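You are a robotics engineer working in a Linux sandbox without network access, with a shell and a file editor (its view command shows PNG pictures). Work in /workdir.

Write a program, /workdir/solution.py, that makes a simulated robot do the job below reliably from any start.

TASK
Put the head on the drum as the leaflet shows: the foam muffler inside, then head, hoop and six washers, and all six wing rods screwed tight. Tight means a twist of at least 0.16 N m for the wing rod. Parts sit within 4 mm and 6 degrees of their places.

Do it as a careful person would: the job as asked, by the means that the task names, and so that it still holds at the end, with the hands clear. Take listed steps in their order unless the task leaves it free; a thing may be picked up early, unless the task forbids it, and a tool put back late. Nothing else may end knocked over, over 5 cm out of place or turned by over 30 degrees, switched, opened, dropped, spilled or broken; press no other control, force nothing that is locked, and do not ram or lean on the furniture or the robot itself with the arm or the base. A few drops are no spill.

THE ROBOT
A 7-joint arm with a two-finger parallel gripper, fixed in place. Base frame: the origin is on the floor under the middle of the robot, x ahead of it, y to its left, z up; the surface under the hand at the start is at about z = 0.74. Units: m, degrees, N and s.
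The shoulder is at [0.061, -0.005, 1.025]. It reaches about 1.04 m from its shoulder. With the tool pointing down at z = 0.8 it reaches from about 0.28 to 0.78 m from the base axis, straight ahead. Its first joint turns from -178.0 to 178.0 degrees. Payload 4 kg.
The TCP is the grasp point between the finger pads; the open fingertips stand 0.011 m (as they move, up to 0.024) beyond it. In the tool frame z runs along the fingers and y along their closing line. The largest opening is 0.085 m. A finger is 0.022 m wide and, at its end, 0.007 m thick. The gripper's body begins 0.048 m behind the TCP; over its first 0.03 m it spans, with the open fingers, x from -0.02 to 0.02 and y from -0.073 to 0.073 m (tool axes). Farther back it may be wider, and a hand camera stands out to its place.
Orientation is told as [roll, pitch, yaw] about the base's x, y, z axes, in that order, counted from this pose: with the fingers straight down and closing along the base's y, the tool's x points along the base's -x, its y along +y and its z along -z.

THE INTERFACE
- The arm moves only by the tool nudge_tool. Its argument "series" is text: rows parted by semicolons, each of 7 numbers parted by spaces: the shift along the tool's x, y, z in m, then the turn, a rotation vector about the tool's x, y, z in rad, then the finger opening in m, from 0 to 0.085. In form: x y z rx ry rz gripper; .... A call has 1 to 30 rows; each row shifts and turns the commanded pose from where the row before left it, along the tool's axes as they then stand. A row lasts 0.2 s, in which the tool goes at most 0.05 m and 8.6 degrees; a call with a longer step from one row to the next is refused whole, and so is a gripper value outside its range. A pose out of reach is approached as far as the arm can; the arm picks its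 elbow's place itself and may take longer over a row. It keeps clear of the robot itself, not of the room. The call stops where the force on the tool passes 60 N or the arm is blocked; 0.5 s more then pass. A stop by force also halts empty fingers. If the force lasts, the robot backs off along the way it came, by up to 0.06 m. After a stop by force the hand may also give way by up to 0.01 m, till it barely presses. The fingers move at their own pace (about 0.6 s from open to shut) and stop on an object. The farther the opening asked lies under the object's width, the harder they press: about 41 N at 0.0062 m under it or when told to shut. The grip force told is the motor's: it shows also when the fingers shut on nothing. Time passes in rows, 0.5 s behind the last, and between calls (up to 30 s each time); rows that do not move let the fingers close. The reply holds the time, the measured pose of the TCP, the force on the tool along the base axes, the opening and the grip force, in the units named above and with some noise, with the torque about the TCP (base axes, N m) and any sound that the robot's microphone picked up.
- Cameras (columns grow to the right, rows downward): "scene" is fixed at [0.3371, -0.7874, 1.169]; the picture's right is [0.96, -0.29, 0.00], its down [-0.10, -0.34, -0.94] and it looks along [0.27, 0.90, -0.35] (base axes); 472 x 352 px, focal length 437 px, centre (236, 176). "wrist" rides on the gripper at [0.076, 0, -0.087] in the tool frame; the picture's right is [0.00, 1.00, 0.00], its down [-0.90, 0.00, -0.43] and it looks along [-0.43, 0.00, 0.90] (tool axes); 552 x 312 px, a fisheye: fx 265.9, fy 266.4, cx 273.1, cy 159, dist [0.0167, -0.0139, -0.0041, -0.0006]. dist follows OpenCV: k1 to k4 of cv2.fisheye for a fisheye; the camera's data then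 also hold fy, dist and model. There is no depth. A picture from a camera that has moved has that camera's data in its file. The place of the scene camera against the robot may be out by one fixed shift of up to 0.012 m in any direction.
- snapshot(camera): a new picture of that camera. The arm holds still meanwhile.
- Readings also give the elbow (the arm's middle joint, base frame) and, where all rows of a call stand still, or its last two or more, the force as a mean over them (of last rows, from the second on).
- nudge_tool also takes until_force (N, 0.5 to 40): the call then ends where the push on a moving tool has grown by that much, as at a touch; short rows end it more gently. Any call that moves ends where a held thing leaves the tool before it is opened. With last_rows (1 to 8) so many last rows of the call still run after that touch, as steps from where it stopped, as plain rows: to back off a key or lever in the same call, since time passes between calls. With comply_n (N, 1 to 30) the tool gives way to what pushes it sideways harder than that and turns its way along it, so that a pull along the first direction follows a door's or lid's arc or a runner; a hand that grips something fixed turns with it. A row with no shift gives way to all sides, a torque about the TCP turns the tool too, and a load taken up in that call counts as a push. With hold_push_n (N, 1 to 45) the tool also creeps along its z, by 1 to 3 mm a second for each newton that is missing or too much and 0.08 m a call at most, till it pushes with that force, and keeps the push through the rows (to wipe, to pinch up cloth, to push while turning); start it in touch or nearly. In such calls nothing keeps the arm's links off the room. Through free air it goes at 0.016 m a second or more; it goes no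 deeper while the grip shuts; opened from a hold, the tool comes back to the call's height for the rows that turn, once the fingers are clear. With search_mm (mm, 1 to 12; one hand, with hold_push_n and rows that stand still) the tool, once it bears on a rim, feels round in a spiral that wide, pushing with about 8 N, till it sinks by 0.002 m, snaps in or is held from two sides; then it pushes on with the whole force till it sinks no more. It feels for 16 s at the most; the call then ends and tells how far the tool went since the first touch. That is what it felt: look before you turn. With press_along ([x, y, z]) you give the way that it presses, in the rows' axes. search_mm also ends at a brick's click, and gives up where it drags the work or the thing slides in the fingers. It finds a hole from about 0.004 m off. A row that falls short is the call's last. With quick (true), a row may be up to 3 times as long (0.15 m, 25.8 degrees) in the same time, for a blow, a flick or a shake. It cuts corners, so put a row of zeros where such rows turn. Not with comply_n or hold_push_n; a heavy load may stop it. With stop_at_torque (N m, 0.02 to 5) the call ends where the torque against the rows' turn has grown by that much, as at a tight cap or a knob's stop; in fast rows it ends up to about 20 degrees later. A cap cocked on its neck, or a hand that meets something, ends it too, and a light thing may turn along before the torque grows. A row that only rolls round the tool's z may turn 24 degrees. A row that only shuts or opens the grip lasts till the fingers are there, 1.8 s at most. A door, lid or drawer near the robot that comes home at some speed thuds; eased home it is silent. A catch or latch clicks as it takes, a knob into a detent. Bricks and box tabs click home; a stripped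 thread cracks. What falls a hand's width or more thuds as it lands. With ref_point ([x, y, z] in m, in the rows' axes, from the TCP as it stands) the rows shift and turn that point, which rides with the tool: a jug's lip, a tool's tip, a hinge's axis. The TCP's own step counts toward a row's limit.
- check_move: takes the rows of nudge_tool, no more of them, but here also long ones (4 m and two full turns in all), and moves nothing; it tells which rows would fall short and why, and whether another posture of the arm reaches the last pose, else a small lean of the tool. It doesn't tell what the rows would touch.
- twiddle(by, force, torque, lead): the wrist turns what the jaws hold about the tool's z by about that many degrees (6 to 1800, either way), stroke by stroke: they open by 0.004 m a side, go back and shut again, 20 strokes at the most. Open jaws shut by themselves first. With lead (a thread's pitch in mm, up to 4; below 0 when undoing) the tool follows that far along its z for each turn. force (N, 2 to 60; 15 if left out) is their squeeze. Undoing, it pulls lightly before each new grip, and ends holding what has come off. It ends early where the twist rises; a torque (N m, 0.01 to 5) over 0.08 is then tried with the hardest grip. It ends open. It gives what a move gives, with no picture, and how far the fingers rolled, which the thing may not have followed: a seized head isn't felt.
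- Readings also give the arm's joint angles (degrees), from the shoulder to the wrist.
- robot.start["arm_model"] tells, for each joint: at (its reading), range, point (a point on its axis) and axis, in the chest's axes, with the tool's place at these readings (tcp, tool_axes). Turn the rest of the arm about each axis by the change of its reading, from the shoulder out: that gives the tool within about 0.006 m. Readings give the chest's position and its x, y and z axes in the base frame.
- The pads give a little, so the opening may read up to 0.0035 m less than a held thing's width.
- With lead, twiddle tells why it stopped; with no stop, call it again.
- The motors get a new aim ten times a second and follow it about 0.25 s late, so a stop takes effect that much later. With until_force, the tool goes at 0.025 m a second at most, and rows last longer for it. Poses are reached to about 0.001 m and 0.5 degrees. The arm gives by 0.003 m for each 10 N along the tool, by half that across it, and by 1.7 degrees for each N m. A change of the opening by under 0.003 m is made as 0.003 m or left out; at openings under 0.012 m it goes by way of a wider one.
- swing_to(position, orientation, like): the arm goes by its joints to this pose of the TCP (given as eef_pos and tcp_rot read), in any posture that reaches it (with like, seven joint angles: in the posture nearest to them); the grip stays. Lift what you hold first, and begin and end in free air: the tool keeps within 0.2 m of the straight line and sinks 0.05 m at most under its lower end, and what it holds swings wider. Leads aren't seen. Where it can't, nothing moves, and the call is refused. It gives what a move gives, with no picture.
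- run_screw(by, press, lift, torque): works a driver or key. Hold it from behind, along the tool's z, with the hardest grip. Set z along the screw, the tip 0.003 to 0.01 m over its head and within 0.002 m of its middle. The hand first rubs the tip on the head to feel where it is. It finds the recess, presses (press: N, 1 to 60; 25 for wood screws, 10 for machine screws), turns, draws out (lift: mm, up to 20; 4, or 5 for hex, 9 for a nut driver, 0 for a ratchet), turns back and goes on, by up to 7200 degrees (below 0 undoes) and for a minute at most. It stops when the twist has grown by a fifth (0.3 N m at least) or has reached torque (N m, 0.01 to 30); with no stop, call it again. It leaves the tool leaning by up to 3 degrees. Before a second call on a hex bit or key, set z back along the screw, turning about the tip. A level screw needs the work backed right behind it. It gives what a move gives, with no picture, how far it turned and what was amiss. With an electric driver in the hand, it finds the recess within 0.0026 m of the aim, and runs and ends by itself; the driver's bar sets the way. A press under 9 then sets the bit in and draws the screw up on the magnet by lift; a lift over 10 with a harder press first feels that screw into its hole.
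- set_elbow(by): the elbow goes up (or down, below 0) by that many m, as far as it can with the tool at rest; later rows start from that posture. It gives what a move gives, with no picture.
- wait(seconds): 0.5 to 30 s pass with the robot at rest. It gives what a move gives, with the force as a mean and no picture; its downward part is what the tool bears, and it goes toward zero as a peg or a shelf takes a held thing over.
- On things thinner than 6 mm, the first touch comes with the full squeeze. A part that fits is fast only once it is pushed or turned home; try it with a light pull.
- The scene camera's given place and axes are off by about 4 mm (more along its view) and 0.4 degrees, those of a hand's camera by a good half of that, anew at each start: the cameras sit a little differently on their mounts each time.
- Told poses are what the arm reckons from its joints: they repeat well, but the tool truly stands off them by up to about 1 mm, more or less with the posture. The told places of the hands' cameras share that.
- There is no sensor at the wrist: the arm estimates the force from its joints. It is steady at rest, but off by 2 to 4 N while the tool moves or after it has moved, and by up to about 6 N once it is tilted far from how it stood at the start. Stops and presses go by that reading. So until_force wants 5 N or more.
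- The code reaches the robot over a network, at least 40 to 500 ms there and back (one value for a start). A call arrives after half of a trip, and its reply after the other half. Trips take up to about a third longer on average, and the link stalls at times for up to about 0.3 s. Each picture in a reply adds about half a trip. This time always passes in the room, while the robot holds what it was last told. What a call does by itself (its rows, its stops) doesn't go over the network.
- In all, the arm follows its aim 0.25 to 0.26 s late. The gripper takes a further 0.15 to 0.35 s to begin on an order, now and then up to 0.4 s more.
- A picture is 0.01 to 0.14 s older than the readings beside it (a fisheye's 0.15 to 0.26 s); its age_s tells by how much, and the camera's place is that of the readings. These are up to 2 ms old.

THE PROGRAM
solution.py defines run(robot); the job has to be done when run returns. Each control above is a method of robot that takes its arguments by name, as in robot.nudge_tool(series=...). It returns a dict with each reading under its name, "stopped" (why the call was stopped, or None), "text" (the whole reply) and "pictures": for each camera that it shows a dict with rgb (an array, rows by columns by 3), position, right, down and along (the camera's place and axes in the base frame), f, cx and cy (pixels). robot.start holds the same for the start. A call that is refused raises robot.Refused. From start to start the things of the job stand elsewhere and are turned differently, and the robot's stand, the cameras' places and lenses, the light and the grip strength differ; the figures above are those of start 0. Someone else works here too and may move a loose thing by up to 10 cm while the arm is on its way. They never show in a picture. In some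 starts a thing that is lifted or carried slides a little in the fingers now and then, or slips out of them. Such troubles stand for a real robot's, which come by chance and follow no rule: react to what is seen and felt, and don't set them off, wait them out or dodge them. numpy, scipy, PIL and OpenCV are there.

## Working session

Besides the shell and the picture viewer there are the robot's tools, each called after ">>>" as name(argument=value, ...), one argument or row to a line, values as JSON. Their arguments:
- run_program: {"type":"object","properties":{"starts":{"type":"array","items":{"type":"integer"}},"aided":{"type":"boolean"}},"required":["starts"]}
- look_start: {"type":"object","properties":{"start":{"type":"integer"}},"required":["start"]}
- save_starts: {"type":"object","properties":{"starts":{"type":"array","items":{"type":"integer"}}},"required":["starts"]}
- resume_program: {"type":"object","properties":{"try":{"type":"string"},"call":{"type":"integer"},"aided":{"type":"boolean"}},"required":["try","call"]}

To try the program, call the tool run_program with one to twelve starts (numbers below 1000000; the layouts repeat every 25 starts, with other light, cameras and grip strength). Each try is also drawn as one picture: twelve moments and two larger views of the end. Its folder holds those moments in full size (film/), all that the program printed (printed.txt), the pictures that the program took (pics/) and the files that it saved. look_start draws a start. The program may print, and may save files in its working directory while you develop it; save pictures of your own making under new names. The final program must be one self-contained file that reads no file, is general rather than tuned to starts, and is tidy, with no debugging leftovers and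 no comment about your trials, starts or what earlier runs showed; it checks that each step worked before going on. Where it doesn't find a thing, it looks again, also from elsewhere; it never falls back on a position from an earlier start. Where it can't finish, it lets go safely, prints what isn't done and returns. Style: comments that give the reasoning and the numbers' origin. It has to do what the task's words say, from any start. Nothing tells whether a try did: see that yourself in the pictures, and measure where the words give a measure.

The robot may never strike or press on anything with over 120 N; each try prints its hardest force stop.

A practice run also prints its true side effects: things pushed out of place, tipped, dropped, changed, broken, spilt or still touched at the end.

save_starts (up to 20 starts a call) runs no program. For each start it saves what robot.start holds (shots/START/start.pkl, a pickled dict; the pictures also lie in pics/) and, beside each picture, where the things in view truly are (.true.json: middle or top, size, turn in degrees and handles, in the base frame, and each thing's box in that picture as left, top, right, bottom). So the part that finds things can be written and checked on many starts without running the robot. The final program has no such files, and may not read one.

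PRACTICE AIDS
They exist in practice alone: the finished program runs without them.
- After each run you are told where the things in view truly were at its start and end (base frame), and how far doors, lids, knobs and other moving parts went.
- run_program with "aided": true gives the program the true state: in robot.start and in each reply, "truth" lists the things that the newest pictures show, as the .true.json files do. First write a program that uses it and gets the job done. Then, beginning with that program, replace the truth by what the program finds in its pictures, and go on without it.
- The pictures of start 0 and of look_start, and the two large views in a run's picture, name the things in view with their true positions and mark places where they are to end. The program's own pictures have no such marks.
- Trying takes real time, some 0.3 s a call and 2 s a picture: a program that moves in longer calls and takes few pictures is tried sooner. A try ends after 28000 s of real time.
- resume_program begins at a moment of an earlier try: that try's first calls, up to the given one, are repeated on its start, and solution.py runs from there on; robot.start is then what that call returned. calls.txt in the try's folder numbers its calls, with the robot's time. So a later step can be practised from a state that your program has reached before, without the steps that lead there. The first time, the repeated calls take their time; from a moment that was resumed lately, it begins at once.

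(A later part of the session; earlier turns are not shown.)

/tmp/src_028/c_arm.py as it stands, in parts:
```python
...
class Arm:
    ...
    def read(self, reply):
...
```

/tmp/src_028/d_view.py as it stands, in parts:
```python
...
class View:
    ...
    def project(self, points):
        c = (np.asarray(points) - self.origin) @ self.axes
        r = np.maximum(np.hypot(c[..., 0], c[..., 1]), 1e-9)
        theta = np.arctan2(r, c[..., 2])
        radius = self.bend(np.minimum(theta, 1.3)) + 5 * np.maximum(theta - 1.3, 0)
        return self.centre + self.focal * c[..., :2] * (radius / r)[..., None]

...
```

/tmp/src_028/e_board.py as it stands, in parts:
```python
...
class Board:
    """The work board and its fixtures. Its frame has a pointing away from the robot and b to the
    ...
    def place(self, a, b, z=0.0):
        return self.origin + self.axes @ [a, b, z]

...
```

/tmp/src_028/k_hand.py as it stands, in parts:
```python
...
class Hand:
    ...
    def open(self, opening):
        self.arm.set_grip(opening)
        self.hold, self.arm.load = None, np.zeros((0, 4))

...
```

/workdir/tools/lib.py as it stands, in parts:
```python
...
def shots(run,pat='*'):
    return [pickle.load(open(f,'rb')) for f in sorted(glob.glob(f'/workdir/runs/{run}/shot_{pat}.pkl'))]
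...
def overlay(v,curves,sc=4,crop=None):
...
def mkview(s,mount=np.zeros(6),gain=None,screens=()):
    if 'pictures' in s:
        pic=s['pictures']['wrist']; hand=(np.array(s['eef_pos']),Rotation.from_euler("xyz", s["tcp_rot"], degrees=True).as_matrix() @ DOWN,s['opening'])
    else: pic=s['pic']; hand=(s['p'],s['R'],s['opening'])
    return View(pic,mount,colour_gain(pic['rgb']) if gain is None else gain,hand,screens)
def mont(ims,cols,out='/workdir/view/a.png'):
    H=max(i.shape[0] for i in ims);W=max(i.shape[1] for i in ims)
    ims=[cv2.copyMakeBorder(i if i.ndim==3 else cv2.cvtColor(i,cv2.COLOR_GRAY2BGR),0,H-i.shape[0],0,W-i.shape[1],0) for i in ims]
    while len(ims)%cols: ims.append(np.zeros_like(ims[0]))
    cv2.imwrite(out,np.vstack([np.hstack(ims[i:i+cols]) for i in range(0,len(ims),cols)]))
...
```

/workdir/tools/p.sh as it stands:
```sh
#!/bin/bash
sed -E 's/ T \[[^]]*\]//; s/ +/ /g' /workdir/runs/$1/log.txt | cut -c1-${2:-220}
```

```bash
cd /workdir && tools/p.sh 028_start177 150 | grep -A3 "^study" | grep -B1 " 2[456][0-9] 7[67][0-9]\]" | head -60; cat > /tmp/v.py <<'E'
exec(open('/workdir/tools/lib.py').read())
import re
L=open('/workdir/runs/028_start177/log.txt').read().split('\n')
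ns=[int(L[i].split()[2]) for i in range(len(L)) if L[i].startswith('study')]
print(ns)
ims=[]
for n in (35,36,37,ns[12]-2,ns[12]-1,ns[12]):
    s=shots('028_start177','%03d'%n)[0]; v=mkview(s,s['mount'],s['gain'])
    c=np.array([0.54,0.311,0.764]); u=v.project(c)
    ims.append(overlay(v,[],3,(u[0],u[1],200,160)))
    print([ (t['centre'],t['tilt'],t['yaw'],t['size']) for t in s['truth'] if 'rod' in t['name'] and np.linalg.norm(np.array(t['centre'])-c)<.02])
mont(ims,3)
E
python3 /tmp/v.py
```

```text
study shot 37 t 263.6 cpu 39
 rod [-119 245 768] hole None tilt 65 m 242 s 0.46 err [-1.8 -1.2 4.2] tilt 75 yaw -16
--
 rod [-142 263 789] hole 2 tilt 0 m 206 s 0.70 err [-0.4 -0. -0.5] tilt 0 yaw -1
 rod [-119 243 771] hole None tilt 75 m 200 s 0.44 err [-1.1 -3.6 7.4] tilt 75 yaw -21
--
 rod [-142 263 789] hole 2 tilt 0 m 203 s 0.76 err [-0.4 0. -0.5] tilt 0 yaw -1
 rod [-119 244 766] hole None tilt 73 m 202 s 0.56 err [-1.4 -2. 1.9] tilt 75 yaw -24
--
 rod [-142 263 790] hole 2 tilt 0 m 207 s 0.62 err [-0.5 0.2 -0.5] tilt 0 yaw -2
 rod [-119 245 765] hole None tilt 71 m 196 s 0.53 err [-1.4 -1.5 1.2] tilt 75 yaw -23
--
 rod [-142 263 790] hole 2 tilt 0 m 209 s 0.68 err [-0.5 0.2 -0.5] tilt 0 yaw -1
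 rod [-119 245 766] hole None tilt 74 m 182 s 0.51 err [-1.3 -1.6 1.6] tilt 75 yaw -26
--
 rod [-142 263 790] hole 2 tilt 0 m 204 s 0.67 err [-0.5 0. -0.5] tilt 0 yaw -2
 rod [-119 245 766] hole None tilt 73 m 198 s 0.55 err [-1.4 -1.7 1.9] tilt 75 yaw -25
--
 rod [-142 263 790] hole 2 tilt 0 m 209 s 0.71 err [-0.4 -0. -0.5] tilt 0 yaw -1
 rod [-119 243 771] hole None tilt 74 m 191 s 0.47 err [-1.1 -3.3 6.9] tilt 75 yaw -21
--
 rod [-142 263 790] hole 2 tilt 0 m 201 s 0.62 err [-0.4 -0. -0.5] tilt 0 yaw -2
 rod [-119 245 765] hole None tilt 71 m 210 s 0.55 err [-1.3 -1.8 1.4] tilt 75 yaw -24
--
 rod [-142 263 790] hole 2 tilt 0 m 204 s 0.73 err [-0.4 -0. -0.5] tilt 0 yaw -1
 rod [-119 245 765] hole None tilt 71 m 203 s 0.56 err [-1.4 -1.8 1.1] tilt 75 yaw -20
--
 rod [-142 263 790] hole 2 tilt 0 m 198 s 0.60 err [-0.2 0. -0.5] tilt 0 yaw -2
 rod [-119 245 766] hole None tilt 70 m 191 s 0.52 err [-1.4 -1.3 2.1] tilt 75 yaw -20
--
 rod [-142 263 790] hole 2 tilt 0 m 200 s 0.64 err [-0.5 -0. -0.5] tilt 0 yaw -2
 rod [-119 244 766] hole None tilt 69 m 203 s 0.57 err [-1.2 -1.9 2.2] tilt 75 yaw -20
--
 rod [-142 263 790] hole 2 tilt 0 m 195 s 0.69 err [-0.5 -0. -0.5] tilt 0 yaw -2
 rod [-119 245 766] hole None tilt 68 m 199 s 0.50 err [-1.5 -1.2 1.8] tilt 75 yaw -18
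--
study shot 215 t 2067.5 cpu 185
 rod [-119 245 767] hole None tilt 69 m 222 s 0.48 err [-1.7 -1.7 3. ] tilt 75 yaw -20
 REJ [-116 242 772] hole None tilt 57 m 5 s 0.39 err [ 1.8 -4.3 7.9] tilt 75 yaw -11
 REJ [-121 267 775] hole None tilt 54 m 6 s 0.36 err [-3.7 21.1 11.1] tilt 75 yaw -2
--
study shot 218 t 2081.0 cpu 188
 rod [-119 245 765] hole None tilt 72 m 214 s 0.46 err [-1.5 -1.2 0.5] tilt 75 yaw -23
 REJ [-118 237 777] hole None tilt 43 m 22 s 0.39 err [-0.1 -8.9 13.2] tilt 75 yaw 11
 REJ [-121 265 773] hole None tilt 51 m 16 s 0.37 err [-3. 18.5 8.8] tilt 75 yaw -1
--
study shot 221 t 2094.9 cpu 191
 rod [-120 247 770] hole None tilt 70 m 216 s 0.45 err [-1.7 0.4 6.2] tilt 75 yaw -17
 REJ [-118 237 777] hole None tilt 48 m 18 s 0.33 err [-0.5 -9. 12.7] tilt 75 yaw 22
 REJ [-121 261 772] hole None tilt 59 m 14 s 0.35 err [-2.8 14.6 7.9] tilt 75 yaw -6
--
study shot 235 t 2162.9 cpu 198
 rod [-119 246 767] hole None tilt 66 m 218 s 0.44 err [-2. -0.8 2.8] tilt 75 yaw -11
--
study shot 238 t 2175.8 cpu 200
 rod [-119 244 767] hole None tilt 70 m 228 s 0.47 err [-1.7 -1.9 2.8] tilt 75 yaw -19
 REJ [-120 260 773] hole None tilt 57 m 13 s 0.34 err [-2.2 13.6 9.1] tilt 75 yaw -6
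 REJ [-120 242 779] hole None tilt 60 m 17 s 0.33 err [-2.7 -4. 14.9] tilt 75 yaw 9
--
study shot 241 t 2188.6 cpu 204
[34, 37, 40, 43, 47, 50, 54, 58, 62, 66, 69, 72, 75, 89, 92, 95, 98, 101, 115, 118, 121, 124, 127, 130, 144, 147, 150, 153, 156, 159, 215, 218, 221, 235, 238, 241, 255, 258, 261, 275, 278, 281, 297, 300, 303, 317, 320, 323, 337, 340, 343, 357, 360, 363]
[([0.54, 0.311, 0.764], 75, -84.0, [0.032, 0.013, 0.065])]
[([0.54, 0.311, 0.764], 75, -84.0, [0.032, 0.013, 0.065])]
[([0.54, 0.311, 0.764], 75, -84.0, [0.032, 0.013, 0.065])]
[([0.54, 0.311, 0.764], 75, -84.0, [0.032, 0.013, 0.065])]
[([0.54, 0.311, 0.764], 75, -84.0, [0.032, 0.013, 0.065])]
[([0.54, 0.311, 0.764], 75, -84.0, [0.032, 0.013, 0.065])]
```

View /workdir/view/a.png

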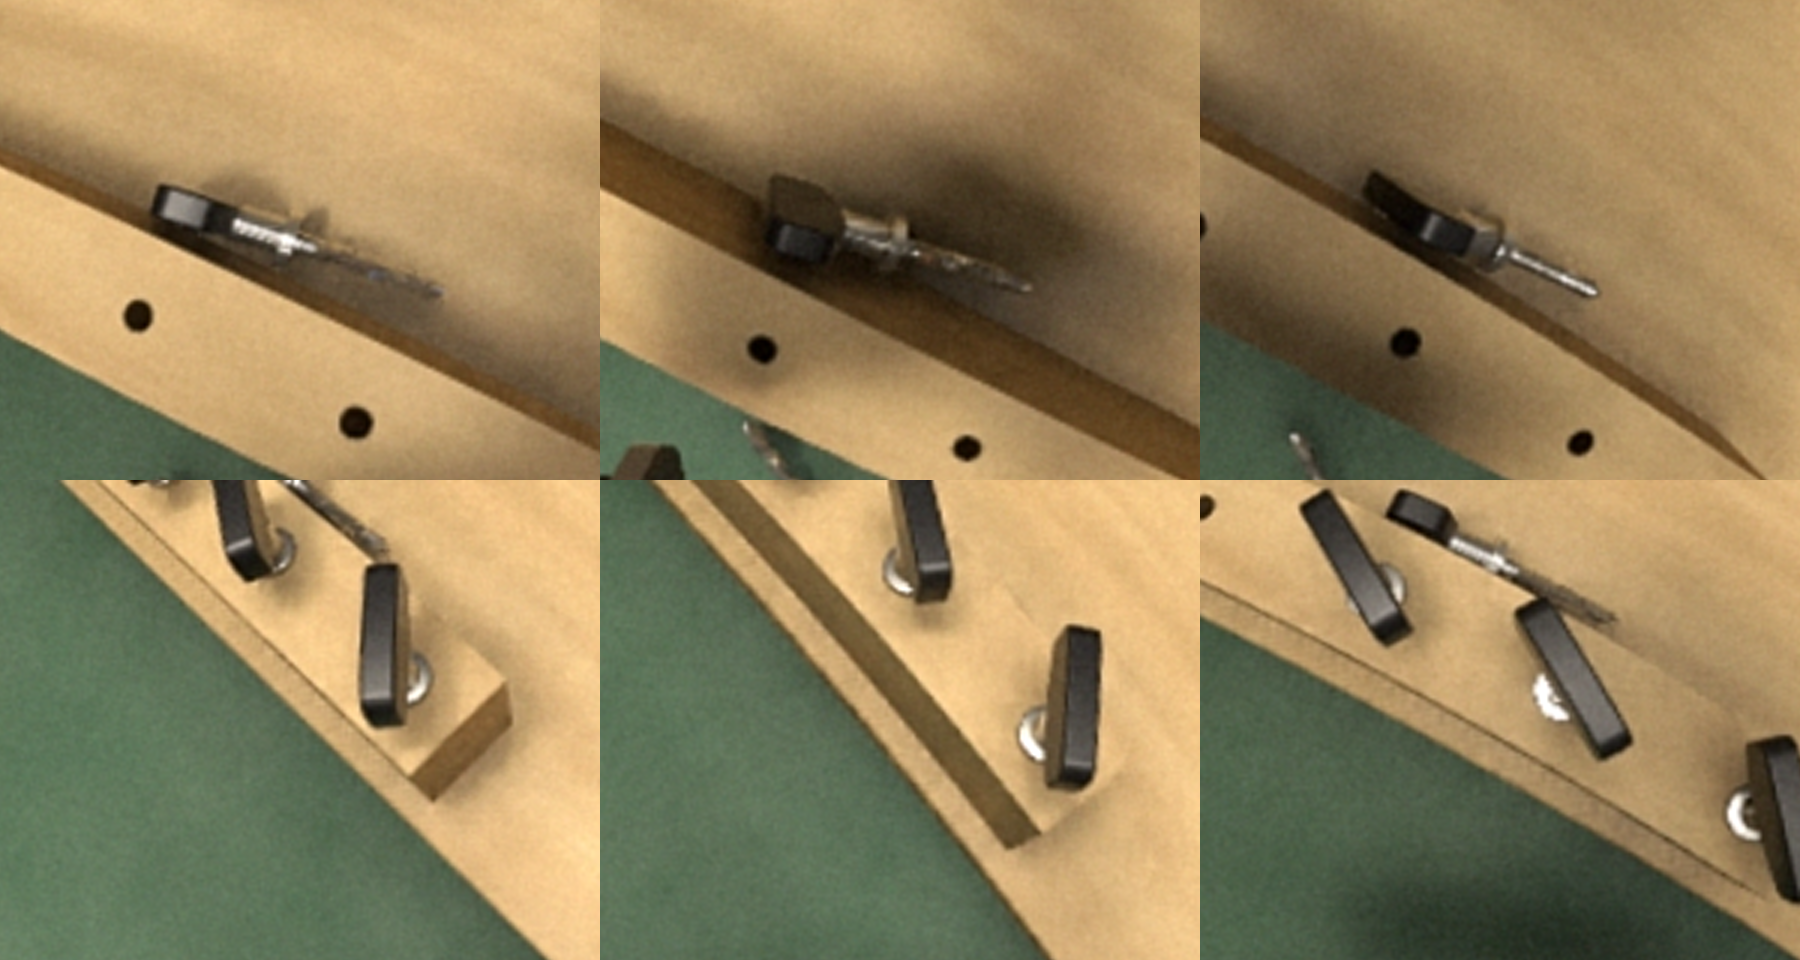

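```bash
cd /workdir && tools/p.sh 028_start184 330 | grep -v "rows\|probe\|shut\|lifted\|down floor\|hover\|REJ\| ear \|washer" | sed -n '/standing the rods/,$p' | cut -c1-150 | awk 'NR<95'
```

```text
===== standing the rods in their rack t 237.4 cpu 23
study shot 34 t 253.7 cpu 34
 rod [-174 414 749] hole None tilt 78 m 399 s 0.64 err [-0.3 -1.3 0.3] tilt 78 yaw -1
no plan [-0.1704 0.4388 0.7546]
study shot 37 t 291.1 cpu 37
 rod [-185 151 746] hole None tilt 95 m 432 s 0.62 err [ 0.8 -0.4 -1.4] tilt 96 yaw 1
 rod [-220 234 745] hole None tilt 95 m 435 s 0.61 err [-0.3 0.7 -1.5] tilt 96 yaw -0
PLAN w 0.065 lean 5 theta 90 cam 0.0 way [0. 0. 1.] inner [-0. -0.0255 0.0158] hole None heading -109 cpu 38
study shot 40 t 336.7 cpu 41
 rod [-142 217 790] hole 1 tilt 0 m 139 s 0.83 err [-0.7 -0.4 -0.5] tilt 0 yaw 1
 rod [-220 234 749] hole None tilt 97 m 432 s 0.64 err [-0.8 0.3 1.9] tilt 96 yaw -0
 rod [-252 119 745] hole None tilt 94 m 405 s 0.64 err [ 0.6 -0.8 -2. ] tilt 96 yaw -1
PLAN w 0.032 lean 7 theta 90 cam -1.0 way [0. 0. 1.] inner [ 0.0095 -0. 0.0185] hole 4 heading -30 cpu 44
 in hand shot 41 true-model [ 2.5 -0.9 0.1] tilt 3/0
study shot 44 t 405.6 cpu 60
 rod [-89 464 747] hole None tilt 95 m 426 s 0.61 err [-0.7 -0.4 -0.4] tilt 96 yaw 0
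PLAN w 0.0045 lean 15 theta 90 cam -1.0 way [0. 0. 1.] inner [ 0.0375 -0. 0.0214] hole None heading -111 cpu 63
study shot 47 t 476.0 cpu 65
 rod [-248 248 747] hole None tilt 98 m 437 s 0.55 err [-0.3 -1.2 0.3] tilt 96 yaw -1
PLAN w 0.032 lean 23 theta 75 cam 1.0 way [0. 0. 1.] inner [-0.0055 -0. 0.0227] hole 0 heading 90 cpu 66
 in hand shot 48 true-model [0.2 2. 0.2] tilt 6/0
study shot 51 t 576.7 cpu 69
 rod [-248 248 749] hole None tilt 98 m 435 s 0.58 err [ 0.7 -1. 1.6] tilt 96 yaw -1
PLAN w 0.032 lean 38 theta 60 cam 0.9 way [0. 0. 1.] inner [-0.0056 -0. 0.0218] hole 2 heading 120 cpu 69
 in hand shot 52 true-model [-1.4 1.3 1.4] tilt 4/0
study shot 55 t 644.5 cpu 71
 rod [-252 119 749] hole None tilt 99 m 433 s 0.61 err [ 0.5 -0.7 2.3] tilt 96 yaw -0
PLAN w 0.032 lean 39 theta 60 cam 0.9 way [0. 0. 1.] inner [-0.0056 -0. 0.0208] hole 3 heading 120 cpu 73
MISHAP the move was stopped: stopped in row 7: the held thing left the tool; the commanded pose is now the measured one t 662.3
study shot 58 t 690.3 cpu 74
 rod [-227 101 748] hole None tilt 96 m 414 s 0.64 err [-0.2 -0. 1.1] tilt 96 yaw 1
PLAN w 0.032 lean 36 theta 60 cam 0.9 way [0. 0. 1.] inner [-0.0076 0. 0.0218] hole 0 heading 75 cpu 75
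 in hand shot 59 true-model [-0.2 2.3 0.1] tilt 1/0
study shot 62 t 747.7 cpu 78
 rod [-275 356 747] hole None tilt 96 m 432 s 0.61 err [-0. -0.3 0.5] tilt 96 yaw 1
PLAN w 0.032 lean 21 theta 75 cam 1.0 way [0. 0. 1.] inner [-0.0055 0. 0.0217] hole 5 heading -15 cpu 78
 in hand shot 63 true-model [ 1.4 -0.4 -0.4] tilt 1/0
study shot 66 t 818.7 cpu 80
 rod [-142 358 790] hole 4 tilt 0 m 195 s 0.73 err [-0. -0.3 -0.5] tilt 0 yaw 1
 rod [-142 405 790] hole 5 tilt 0 m 252 s 0.81 err [-0.1 0.2 -0.5] tilt 0 yaw 3
 rod [-174 414 748] hole None tilt 77 m 407 s 0.71 err [ 0. -1.7 -0.8] tilt 78 yaw -1
no plan [-0.1703 0.4384 0.7538]
study shot 69 t 833.1 cpu 82
 rod [-142 358 790] hole 4 tilt 0 m 195 s 0.72 err [-0. -0.4 -0.5] tilt 0 yaw 1
 rod [-142 405 790] hole 5 tilt 0 m 253 s 0.78 err [-0.2 0.2 -0.5] tilt 0 yaw 3
 rod [-174 414 748] hole None tilt 77 m 402 s 0.67 err [-0.2 -1.5 -1. ] tilt 78 yaw -1
no plan [-0.1705 0.4386 0.7536]
aligned 3
survey shot 80 t 891.0 cpu 87
 rod [-142 170 789] hole 0 tilt 0 m 196 s 0.75 err [ 0.2 -0.1 -0.5] tilt 0 yaw 1
 rod [-142 217 789] hole 1 tilt 0 m 212 s 0.77 err [-0.5 -0.3 -0.5] tilt 0 yaw 1
 rod [-142 264 789] hole 2 tilt 0 m 202 s 0.90 err [-0.3 -0.5 -0.5] tilt 0 yaw 1
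 rod [-141 358 789] hole 4 tilt 0 m 200 s 0.82 err [ 0.1 -0.8 -0.5] tilt 0 yaw 1
 rod [-141 404 789] hole 5 tilt 0 m 122 s 0.75 err [-0.1 -0. -0.5] tilt 0 yaw 1
 rod [-174 414 748] hole None tilt 80 m 342 s 0.72 err [-1.1 -1.3 -0.6] tilt 78 yaw 1
study shot 83 t 910.0 cpu 90
 rod [-142 358 789] hole 4 tilt 0 m 204 s 0.71 err [-0.1 -0.3 -0.5] tilt 0 yaw 1
 rod [-141 405 789] hole 5 tilt 0 m 251 s 0.88 err [-0.1 0.3 -0.5] tilt 0 yaw 3
 rod [-173 414 748] hole None tilt 77 m 412 s 0.65 err [-0.1 -1.4 -1.3] tilt 78 yaw -1
no plan [-0.1702 0.4386 0.7537]
study shot 86 t 925.3 cpu 92
 rod [-142 358 789] hole 4 tilt 0 m 199 s 0.74 err [-0.1 -0.2 -0.5] tilt 0 yaw 1
 rod [-142 405 789] hole 5 tilt 0 m 252 s 0.82 err [-0.2 0.3 -0.5] tilt 0 yaw 3
 rod [-174 414 748] hole None tilt 77 m 411 s 0.66 err [-0.2 -1.4 -1.1] tilt 78 yaw -1
no plan [-0.1702 0.4387 0.7537]
study shot 89 t 940.7 cpu 94
 rod [-141 358 789] hole 4 tilt 0 m 192 s 0.71 err [ 0.1 -0.3 -0.5] tilt 0 yaw 1
 rod [-142 405 789] hole 5 tilt 0 m 254 s 0.81 err [-0.5 0.6 -0.5] tilt 0 yaw 4
 rod [-174 414 748] hole None tilt 77 m 413 s 0.74 err [-0.1 -1.4 -1.1] tilt 78 yaw -1
no plan [-0.1702 0.4387 0.7538]
aligned 3
survey shot 100 t 998.3 cpu 99
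 rod [-143 170 790] hole 0 tilt 0 m 196 s 0.74 err [ 0.2 0. -0.5] tilt 0 yaw 1
 rod [-142 217 790] hole 1 tilt 0 m 212 s 0.73 err [-0.3 -0.1 -0.5] tilt 0 yaw 0
 rod [-142 264 790] hole 2 tilt 0 m 201 s 0.84 err [-0. -0.3 -0.5] tilt 0 yaw 1
 rod [-141 358 790] hole 4 tilt 0 m 202 s 0.82 err [ 0.3 -0.5 -0.5] tilt 0 yaw 0
 rod [-142 404 790] hole 5 tilt 0 m 119 s 0.76 err [-0. 0.1 -0.5] tilt 0 yaw 1
 rod [-175 414 748] hole None tilt 79 m 342 s 0.70 err [-1. -1.2 -0.5] tilt 78 yaw -0
study shot 103 t 1017.0 cpu 101
 rod [-142 358 790] hole 4 tilt 0 m 206 s 0.71 err [ 0. -0.2 -0.5] tilt 0 yaw 0
 rod [-142 405 790] hole 5 tilt 0 m 256 s 0.84 err [-0.3 0.4 -0.5] tilt 0 yaw 3
 rod [-174 414 748] hole None tilt 77 m 411 s 0.73 err [-0.1 -1.4 -1. ] tilt 78 yaw -1
no plan [-0.1706 0.4384 0.7538]
study shot 106 t 1032.2 cpu 103
 rod [-142 358 790] hole 4 tilt 0 m 198 s 0.73 err [ 0. -0.2 -0.5] tilt 0 yaw 1
 rod [-142 405 790] hole 5 tilt 0 m 256 s 0.80 err [-0.4 0.3 -0.5] tilt 0 yaw 4
 rod [-174 414 748] hole None tilt 76 m 411 s 0.71 err [-0. -1.5 -1.2] tilt 78 yaw -2
no plan [-0.1706 0.4383 0.754 ]
study shot 109 t 1047.0 cpu 105
 rod [-142 358 790] hole 4 tilt 0 m 206 s 0.72 err [-0.1 -0.1 -0.5] tilt 0 yaw 0
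 rod [-142 405 790] hole 5 tilt 0 m 255 s 0.85 err [-0.2 0.4 -0.5] tilt 0 yaw 3
 rod [-174 414 748] hole None tilt 77 m 409 s 0.72 err [-0.2 -1.5 -0.7] tilt 78 yaw -1
no plan [-0.1706 0.4383 0.7541]
aligned 3
```

```bash
cd /workdir && tools/p.sh 028_start184 330 | grep -v "rows\|probe\|shut\|lifted\|down floor\|hover\|REJ\| ear \|washer" | sed -n '/starting rod 5/,/tightening/p' | grep -v "hole [0-5] tilt"| cut -c1-150 | tail -30; cat > /tmp/v.py <<'E'
exec(open('/workdir/tools/lib.py').read())
ims=[]
for run,ns,c in (('028_start184',(32,33,34),(-174,414,748)),('028_start180',None,(-108,436,767)),('028_start176',None,(-82,489,745))):
    if ns is None:
        L=open(f'/workdir/runs/{run}/log.txt').read().split('\n')
        i=[i for i,l in enumerate(L) if l.startswith('no plan')][0]
        n=[int(l.split()[2]) for l in L[:i] if l.startswith('study')][-1]; ns=(n-2,n-1,n)
    for n in ns:
        s=shots(run,'%03d'%n)[0]; v=mkview(s,s['mount'],s['gain']); B=Board(*s['board'])
        u=v.project(B.place(*np.array(c)/1000))
        ims.append(overlay(v,[],3,(u[0],u[1],200,130)))
mont(ims,3)
E
python3 /tmp/v.py
```

```text
no plan [-0.1722 0.4384 0.753 ]
aligned 16
survey shot 262 t 2543.7 cpu 189
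 rod [-176 414 748] hole None tilt 81 m 348 s 0.75 err [-0.7 -0.5 0.4] tilt 79 yaw 1
 round 0.76 0.77 [0.6203 0.0102 0.8272] tilt 1.8
 located hoop shot 264 [-0.0377 -0.0044 0.828 ] true-model [0. 0.8 0. ] tilt 0/0.0 yaw -0.5 | free 0.77 [ 0.3 0. -0.7] tilt 1.7
study shot 267 t 2570.7 cpu 191
 rod [-176 414 749] hole None tilt 80 m 402 s 0.61 err [-0.2 -0.7 1.2] tilt 79 yaw 1
PLAN w 0.065 lean 11 theta 90 cam 0.0 way [0. 0. 1.] inner [ 0.004 -0.0255 0.0158] hole None heading -133 cpu 192
MISHAP the fingers missed a thing t 2588.4
study shot 270 t 2606.8 cpu 194
 rod [-181 403 747] hole None tilt 78 m 405 s 0.66 err [-0.4 -1.4 -1.4] tilt 80 yaw -0
PLAN w 0.0045 lean 18 theta 75 cam -1.0 way [0. 0. 1.] inner [0.0362 0. 0.0142] hole None heading 159 cpu 195
study shot 273 t 2653.7 cpu 197
 rod [-281 402 746] hole None tilt 93 m 439 s 0.58 err [ 0.4 0.5 -1.4] tilt 96 yaw -0
PLAN w 0.032 lean 18 theta 75 cam 1.0 way [0. 0. 1.] inner [-0.0055 0. 0.0217] hole 0 heading -60 cpu 198
MISHAP the move was stopped: stopped in row 1: the held thing left the tool; the commanded pose is now the measured one t 2671.8
 DROPPED [0.3837 0.3906 0.8457] [('drum head', [0.62, 0.01, 0.824], 0), ('drum hoop', [0.62, 0.011, 0.829], 0), ('wing rod', [0.68, 0.117, 0.839], 0),
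study shot 276 t 2699.1 cpu 200
 rod [-256 400 748] hole None tilt 98 m 428 s 0.72 err [-1.3 -0.3 0.6] tilt 96 yaw 0
PLAN w 0.032 lean 24 theta 75 cam 1.0 way [0. 0. 1.] inner [-0.0055 0. 0.0227] hole 3 heading -45 cpu 201
 in hand shot 277 true-model [-0.1 -0.3 1. ] tilt 3/0
aligned 12
survey shot 288 t 2792.4 cpu 205
next rod shot 289 t 2800.7 cpu 206
PLAN w 0.007 lean 0 theta 0 cam 0.0 way [0. 0. 1.] inner [0. 0. 0.019] hole 4 heading 0 cpu 210
 rod down [ 0.9 3.4 -6.9] | p [ 0.559 -0.0937 0.8861] err [0. 0. 0.] F [-0.3 -0.9 0.4] op 0.0068 35.9 q [ -4 36 12 88 -8 57 -82] t 2839.3 STOP stopped
 turns 2.00 off [1. 3.5 0. ] | p [ 0.5591 -0.0936 0.8835] err [1. 3.5 0. ] F [1. 3.3 0.5] op 0.0072 36.1 q [ -2 36 14 88 -10 57 -81] t 2893.5 
 pull rise 0.1 force 6.8
===== tightening rod 4 t 2911.8 cpu 211
```

View /workdir/view/a.png

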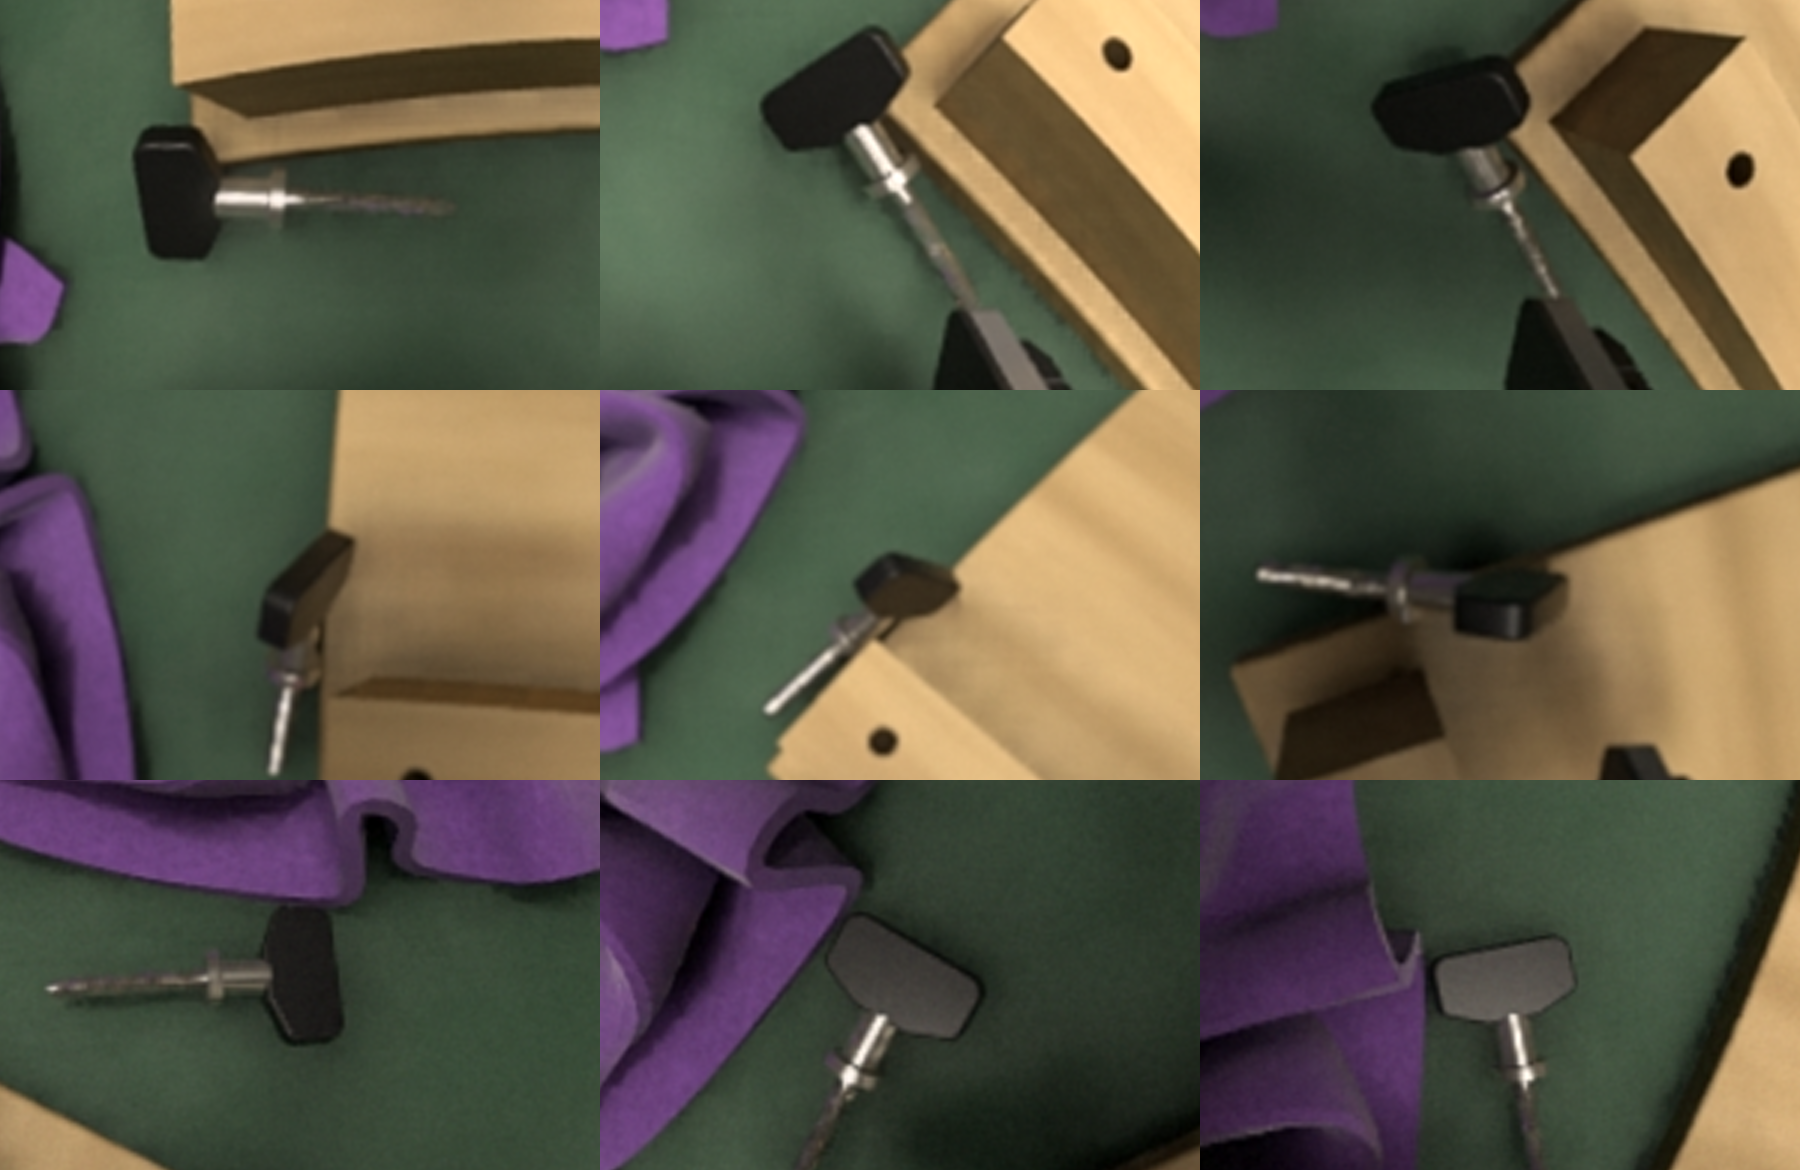

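```bash
cd /workdir && cat src/b_solid.py src/c_arm.py
```

```text
# ---------------------------------------------------------------------------- solids

class Box:
    def __init__(self, centre, axes, half):
        self.centre, self.axes, self.half = np.array(centre), axes, np.array(half)
        self.reach = np.linalg.norm(half)

    def distance(self, points):
        d = np.abs((points - self.centre) @ self.axes) - self.half
        return np.linalg.norm(np.maximum(d, 0), axis=-1) + np.minimum(d.max(-1), 0)

    def entry(self, eye, rays):
        """How far along each ray from the eye the box begins; 9 where the ray misses it."""
        start, way = (eye - self.centre) @ self.axes, rays @ self.axes + 1e-12
        a, b = (-self.half - start) / way, (self.half - start) / way
        enter = np.minimum(a, b).max(-1)
        return np.where((enter < np.maximum(a, b).min(-1)) & (enter > 0), enter, 9.0)


class Cylinder:
    """From one end's middle to the other's; with a bore it is a tube."""

    def __init__(self, a, b, radius, bore=None):
        self.centre, self.axis = (a + b) / 2, unit(b - a)
        self.half, self.radius, self.bore = np.linalg.norm(b - a) / 2, radius, bore
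        self.reach = np.hypot(self.half, radius)

    def distance(self, points):
        v = points - self.centre
        h = v @ self.axis
        r = np.sqrt(np.maximum((v * v).sum(-1) - h * h, 0))
        across = r - self.radius if self.bore is None else np.maximum(r - self.radius, self.bore - r)
        along = np.abs(h) - self.half
        return np.hypot(np.maximum(across, 0), np.maximum(along, 0)) + np.minimum(np.maximum(across, along), 0)

    def entry(self, eye, rays):
        """How far along each ray from the eye the cylinder begins; 9 where the ray misses it."""
        axes = frame(self.axis, [0.6, 0.7, 0.1])
        start, way = (eye - self.centre) @ axes, rays @ axes + 1e-12
        flat = (way[..., :2] ** 2).sum(-1)
        nearest = -(way[..., :2] @ start[:2]) / flat
        chord = nearest ** 2 - (start[:2] @ start[:2] - self.radius ** 2) / flat
        a, b = (-self.half - start[2]) / way[..., 2], (self.half - start[2]) / way[..., 2]
        enter = np.maximum(nearest - np.sqrt(np.abs(chord)), np.minimum(a, b))
        leave = np.minimum(nearest + np.sqrt(np.abs(chord)), np.maximum(a, b))
        return np.where((chord > 0) & (enter < leave) & (enter > 0), enter, 9.0)


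class Heap:
    """A shapeless thing, as a cloud of balls."""

    def __init__(self, points, radius):
        self.tree, self.radius, self.centre = cKDTree(points), radius, points.mean(0)
        self.reach = np.linalg.norm(points - self.centre, axis=1).max() + radius

    def distance(self, points):
        return np.minimum(self.tree.query(points, distance_upper_bound=0.08)[0], 0.08) - self.radius


def post(p, low, high, radius, bore=None):
    return Cylinder(at(p, low), at(p, high), radius, bore)


@lru_cache(None)
def hand_shape(opening):
    """The hand as balls (x, y, z, radius) in the tool frame. The fingertips are bare points of
    their surface; the rest, measured off pictures of the hand, is a little too big."""
    tip, h = tip_reach(opening), opening / 2
    balls = []
    for back, thick in ((0, .007), (.004, .007), (.008, .007), (.013, .008), (.019, .009), (.026, .012),
                        (.0375, .020)):
        balls += [(x, side * y, tip - back, 0) for x in np.linspace(-.011, .011, 6)
                  for y in (h, h + thick) for side in (-1, 1)]
    for back, wide in ((.047, .031), (.059, .041), (.072, .052), (.087, .063), (.104, .063)):
        outer = min(h + wide, .075)
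        balls += [(x, y, tip - back, .009) for x in (-.012, .012)
                  for y in np.linspace(.009 - outer, outer - .009, 7) if back > .06 or abs(y) > h + .008]
    balls += [(0, 0, z, .05) for z in np.arange(-.115, -.33, -.03)]
    balls += [(.078, y, -.095, .022) for y in (-.008, .008)] + [(.055, 0, -.115, .022)]
    balls += [(.055, y, -.175, .032) for y in (-.02, .02)]
    return np.array(balls)


TIP_CORNERS = [0, 1, 2, 3, 20, 21, 22, 23]      # among the hand's balls


def gaps(points, radii, solids):
    """The least gap between a group of balls (the last axis but one) and the table or the solids."""
    gap = (points[..., 2] - radii).min(-1) - TABLE
    low, high = points.reshape(-1, 3).min(0), points.reshape(-1, 3).max(0)
    for solid in solids:
        if np.linalg.norm(solid.centre - np.clip(solid.centre, low, high)) < solid.reach + 0.08:
            gap = np.minimum(gap, (solid.distance(points) - radii).min(-1))
    return gap


def clearance(p, R, balls, solids):
    """The gap that balls riding with a tool at this pose, or at each of many poses, keep to the solids."""
    return gaps(p[..., None, :] + balls[:, :3] @ np.swapaxes(R, -1, -2), balls[:, 3], solids)


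# ---------------------------------------------------------------------------- the arm

class Arm:
    """Moves the tool to poses given in the base frame."""

    def __init__(self, robot):
        self.robot = robot
        self.kin = Kinematics(robot.start)
        self.read(robot.start)
        self.grip = min(self.opening, 0.085)
        self.load = np.zeros((0, 4))        # what the hand holds, as balls in the tool frame
        self.rebase()

    def read(self, reply):
        self.reply = reply
        self.p = np.array(reply["eef_pos"], float)
        self.R = Rotation.from_euler("xyz", reply["tcp_rot"], degrees=True).as_matrix() @ DOWN
        self.q = np.array(reply["joint angles"], float)
        self.force = np.array(reply["wrist_force"], float)
        self.opening = reply["opening"]
        self.stopped = reply["stopped"]
        return reply

    def rebase(self):
        """Rows count from the commanded pose, which is not told: take the measured one for it."""
        self.aim_p, self.aim_R, self.samples = self.p, self.R, 1

    def refine(self, at_most=4):
        """In free air the arm comes to rest within about 0.7 mm of its commanded pose, now on this
        side and now on that, so a running mean of the readings finds that pose."""
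        self.samples = min(self.samples + 1, at_most)
        spin = Rotation.from_matrix(self.aim_R.T @ self.R).as_rotvec()
        self.aim_p = self.aim_p + (self.p - self.aim_p) / self.samples
        self.aim_R = self.aim_R @ Rotation.from_rotvec(spin / self.samples).as_matrix()

    def send(self, rows, **options):
        for i in range(0, len(rows), 30):
            series = "; ".join(" ".join("%.6f" % x for x in row) for row in rows[i:i + 30])
            self.read(self.robot.nudge_tool(series=series, **options))
            if self.stopped:
                break

    def rows(self, poses, step=0.045, twist=8.0):
        """Straight legs through the poses, cut into rows of at most this step (m) and twist (degrees)."""
        rows, p0, R0 = [], self.aim_p, self.aim_R
        for p, R in poses:
            shift, spin = p - p0, Rotation.from_matrix(R0.T @ R).as_rotvec()
            n = int(np.ceil(max(np.linalg.norm(shift) / step, np.degrees(np.linalg.norm(spin)) / twist, 1)))
            for i in range(n):
                axes = R0 @ Rotation.from_rotvec(spin * i / n).as_matrix()
                rows.append([*(axes.T @ shift / n), *(spin / n), self.grip])
            p0, R0 = p, R
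        return rows

    def follow(self, poses, step=0.045, twist=8.0, **options):
        """Goes through the poses; True if nothing stopped it."""
        self.send(self.rows(poses, step, twist), **options)
        self.aim_p, self.aim_R = poses[-1]
        if self.stopped or "hold_push_n" in options:
            self.rebase()
        return not self.stopped

    def move(self, p, R=None, **options):
        return self.follow([(np.array(p, float), self.aim_R if R is None else R)], **options)

    def shift(self, by, **options):
        return self.move(self.aim_p + by, **options)

    def roll(self, degrees, advance=0.0, twist=23.0, **options):
        """Turns about the tool's z by rows of at most this twist, and goes so far along it."""
        n = int(abs(degrees) / twist) + 1
        self.send([[0, 0, advance / n, 0, 0, np.radians(degrees) / n, self.grip]] * n, **options)
        self.aim_p, self.aim_R = self.aim_p + advance * self.aim_R[:, 2], self.aim_R @ turn(UP, degrees)
        if self.stopped:
            self.rebase()

    def rest(self, seconds=0.5):
        self.read(self.robot.wait(seconds=seconds))

    def set_grip(self, opening):
        self.grip = float(np.clip(opening, 0, 0.085))
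        self.send([[0, 0, 0, 0, 0, 0, self.grip]])
        return self.opening

    def arrived(self):
        return np.linalg.norm(self.p - self.aim_p) < 0.004 and turn_between(self.R, self.aim_R) < 2.5

    def strain(self, q, start=None):
        """What it costs to go to a posture, from the present one or another: a change of the wrist's bend
        costs extra, for it takes a swing."""
        start = self.q if start is None else start
        return 0.2 * np.abs(q - start).max() + 20 * (q[5] * start[5] < 0) + self.kin.awkward(q)

    def postures(self, p, R):
        """The postures that have a pose in comfortable reach, best first."""
        return sorted([q for q in self.kin.postures(p, R) if self.kin.margin(q) > 6], key=self.strain)

    def reaches(self, p, R):
        return bool(self.postures(p, R))

    def raised(self, p, R, q, height):
        """The pose lifted to that height, and drawn in toward the shoulder or pushed out from it if reach
        calls for that, with its posture."""
        inward = unit(at(self.kin.points[1] - p, 0))
        for draw in sorted(np.arange(-0.1, 0.2, 0.02), key=abs):
            there = at(p, max(height, p[2])) + inward * draw
            posture = self.kin.solve(there, R, q)
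            if posture is not None and self.kin.margin(posture) > min(3, self.kin.margin(q) - 1):
                return there, posture
        return p, q

    def sweep(self, first, last, level=False):
        """The poses that the tool takes when all joints go evenly from one posture to another. With `level`
        it only turns that way, and its TCP keeps to an even arc about the base."""
        (r0, a0, z0), (r1, a1, z1) = [(np.hypot(*p[:2]), bearing(p), p[2])
                                      for p in (self.kin.forward(q)[0] for q in (first, last))]

        def pose(t):
            p, R = self.kin.forward(first + (last - first) * t)[:2]
            return (r0 + (r1 - r0) * t) * heading(a0 + (a1 - a0) * t) + UP * (z0 + (z1 - z0) * t) if level else p, R

        poses = [pose(t) for t in np.linspace(0, 1, 41)]
        step, twist = (0.03, 5.5) if len(self.load) else (0.042, 7.6)
        pace = np.cumsum([0] + [max(np.linalg.norm(p - o) / step, turn_between(R, O) / twist)
                                for (o, O), (p, R) in zip(poses, poses[1:])])
        return [pose(t) for t in np.interp(np.linspace(0, pace[-1], int(pace[-1]) + 2), pace, np.linspace(0, 1, 41))]

    def route(self, p, R, goal, solids, lowest, level=False, detour=False):
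        """Up, and across to over a posture at the first height that is clear of the solids: the poses on the
        way and the last one's posture; None if no height is clear. On the detour, the wrist changes its bend in
        the plane of the arm, which is the only way that rows surely take it through being straight."""
        balls = np.vstack([hand_shape(round(max(self.grip, self.opening), 3)), self.load])
        lowest = max(lowest, p[2], self.aim_p[2])
        for height in [lowest] + [h for h in (0.87, 0.90, 0.93, 0.97, 1.01, 1.06, 1.12) if h > lowest + 0.01]:
            up, first = self.raised(self.aim_p, self.aim_R, self.q, height)
            over, last = self.raised(p, R, goal, height)
            stops = [first] + [q * [1, 1, 0, 1, 0, 1, 1] for q in (first, last) if detour] + [last]
            across = [pose for leg in zip(stops, stops[1:]) for pose in self.sweep(*leg, level)[1:]]
            if clearance(*map(np.array, zip(*across)), balls, solids).min() > 0.015:
                return [(up, self.aim_R)] + across[:-1] + [(over, R)], last
        return None

    def comes_well(self, q, p, R, goal, leeway):
        """Whether rows go on from a posture to the pose, and end not much more awkwardly than the goal."""
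        end = None if q is None else self.kin.track(q, [(p, R)])
        return end is not None and self.kin.awkward(end) < self.kin.awkward(goal) + leeway

    def by_rows(self, p, R, goals, solids, leeway, detour=False):
        """Goes to over a pose by rows, if they lead to a good posture. Turns of the tool make the elbow
        swing out, so it is raised again. True if all that came out as foreseen."""
        for goal, level in product(goals, (True, False)):
            route = self.route(p, R, goal, solids, TABLE, level, detour)
            end = route and self.kin.track(self.q, route[0])
            if end is not None and self.comes_well(self.kin.with_elbow_up(end), p, R, goal, leeway):
                self.follow(route[0])
                self.report_trouble()
                MARK(self)
                if abs(self.q[2]) > 25:
                    self.read(self.robot.set_elbow(by=0.3))
                ROWS(self, end, leeway, detour)
                return self.comes_well(self.q, p, R, goal, leeway + 30)
        return False

    def by_swing(self, p, R, goals, solids):
        """Goes to over a pose by the joints, in legs so short that the tool strays and sinks less than swing_to
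        allows, for then it takes the straight way. False if that is refused."""
        def direct(first, last):
            way = np.array([pose[0] for pose in self.sweep(first, last)])
            return min(way[0, 2], way[-1, 2]) - way[:, 2].min() < 0.03 and \
                np.linalg.norm(way - np.linspace(way[0], way[-1], len(way)), axis=1).max() < 0.12

        for goal in goals[:2]:
            route = self.route(p, R, goal, solids, 0.97)
            if route is None:
                continue
            MARK(self)
            self.move(*route[0][0])
            self.report_trouble()
            legs = next((n for n in range(1, 8) if all(map(direct, np.linspace(self.q, route[1], n + 1),
                                                           np.linspace(self.q, route[1], n + 1)[1:]))), 8)
            stops = np.linspace(self.q, route[1], legs + 1)[1:]
            with suppress(self.robot.Refused):
                for q, (there, axes) in zip(stops, [self.kin.forward(q)[:2] for q in stops[:-1]] + route[0][-1:]):
                    angles = Rotation.from_matrix(axes @ DOWN.T @ turn([0, 1, 0], 0.001)).as_euler("xyz", degrees=True)
                    self.read(self.robot.swing_to(position=there.tolist(), orientation=angles.tolist(), like=q.tolist()))
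                    self.aim_p, self.aim_R, self.samples = there, axes, 4
                    self.report_trouble()
                SWUNG(self, goal)
                return self.comes_well(self.q, p, R, goal, 100)
            LOG('   REFUSED', self.q.round(), goal.round())
        return False

    def travel(self, p, R, solids):
        """Goes to a pose over the solids: by rows, which keep lowest, else by a swing, else in a poorer posture."""
        p = np.array(p, float)
        goals = self.postures(p, R)[:4]
        if not goals:
            raise Mishap("a place is out of reach")
        if not (self.by_rows(p, R, goals, solids, 25) or self.by_swing(p, R, goals, solids)
                or self.by_rows(p, R, goals, solids, 70) or self.by_rows(p, R, goals, solids, 70, detour=True)
                or self.by_rows(p, R, goals, solids, 300)):
            NOWAY(self, p, R, solids)
            raise Mishap("there is no way to a place")
        self.refine()
        if np.linalg.norm(p - self.aim_p) > 1e-4:
            self.move(p, R)
            self.report_trouble()
            self.refine()
        if not self.arrived():
            self.rebase()
            raise Mishap("the arm fell short of a place")

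    def report_trouble(self):
        if self.stopped:
            self.rebase()
            raise Mishap("the move was stopped: " + self.stopped)
```

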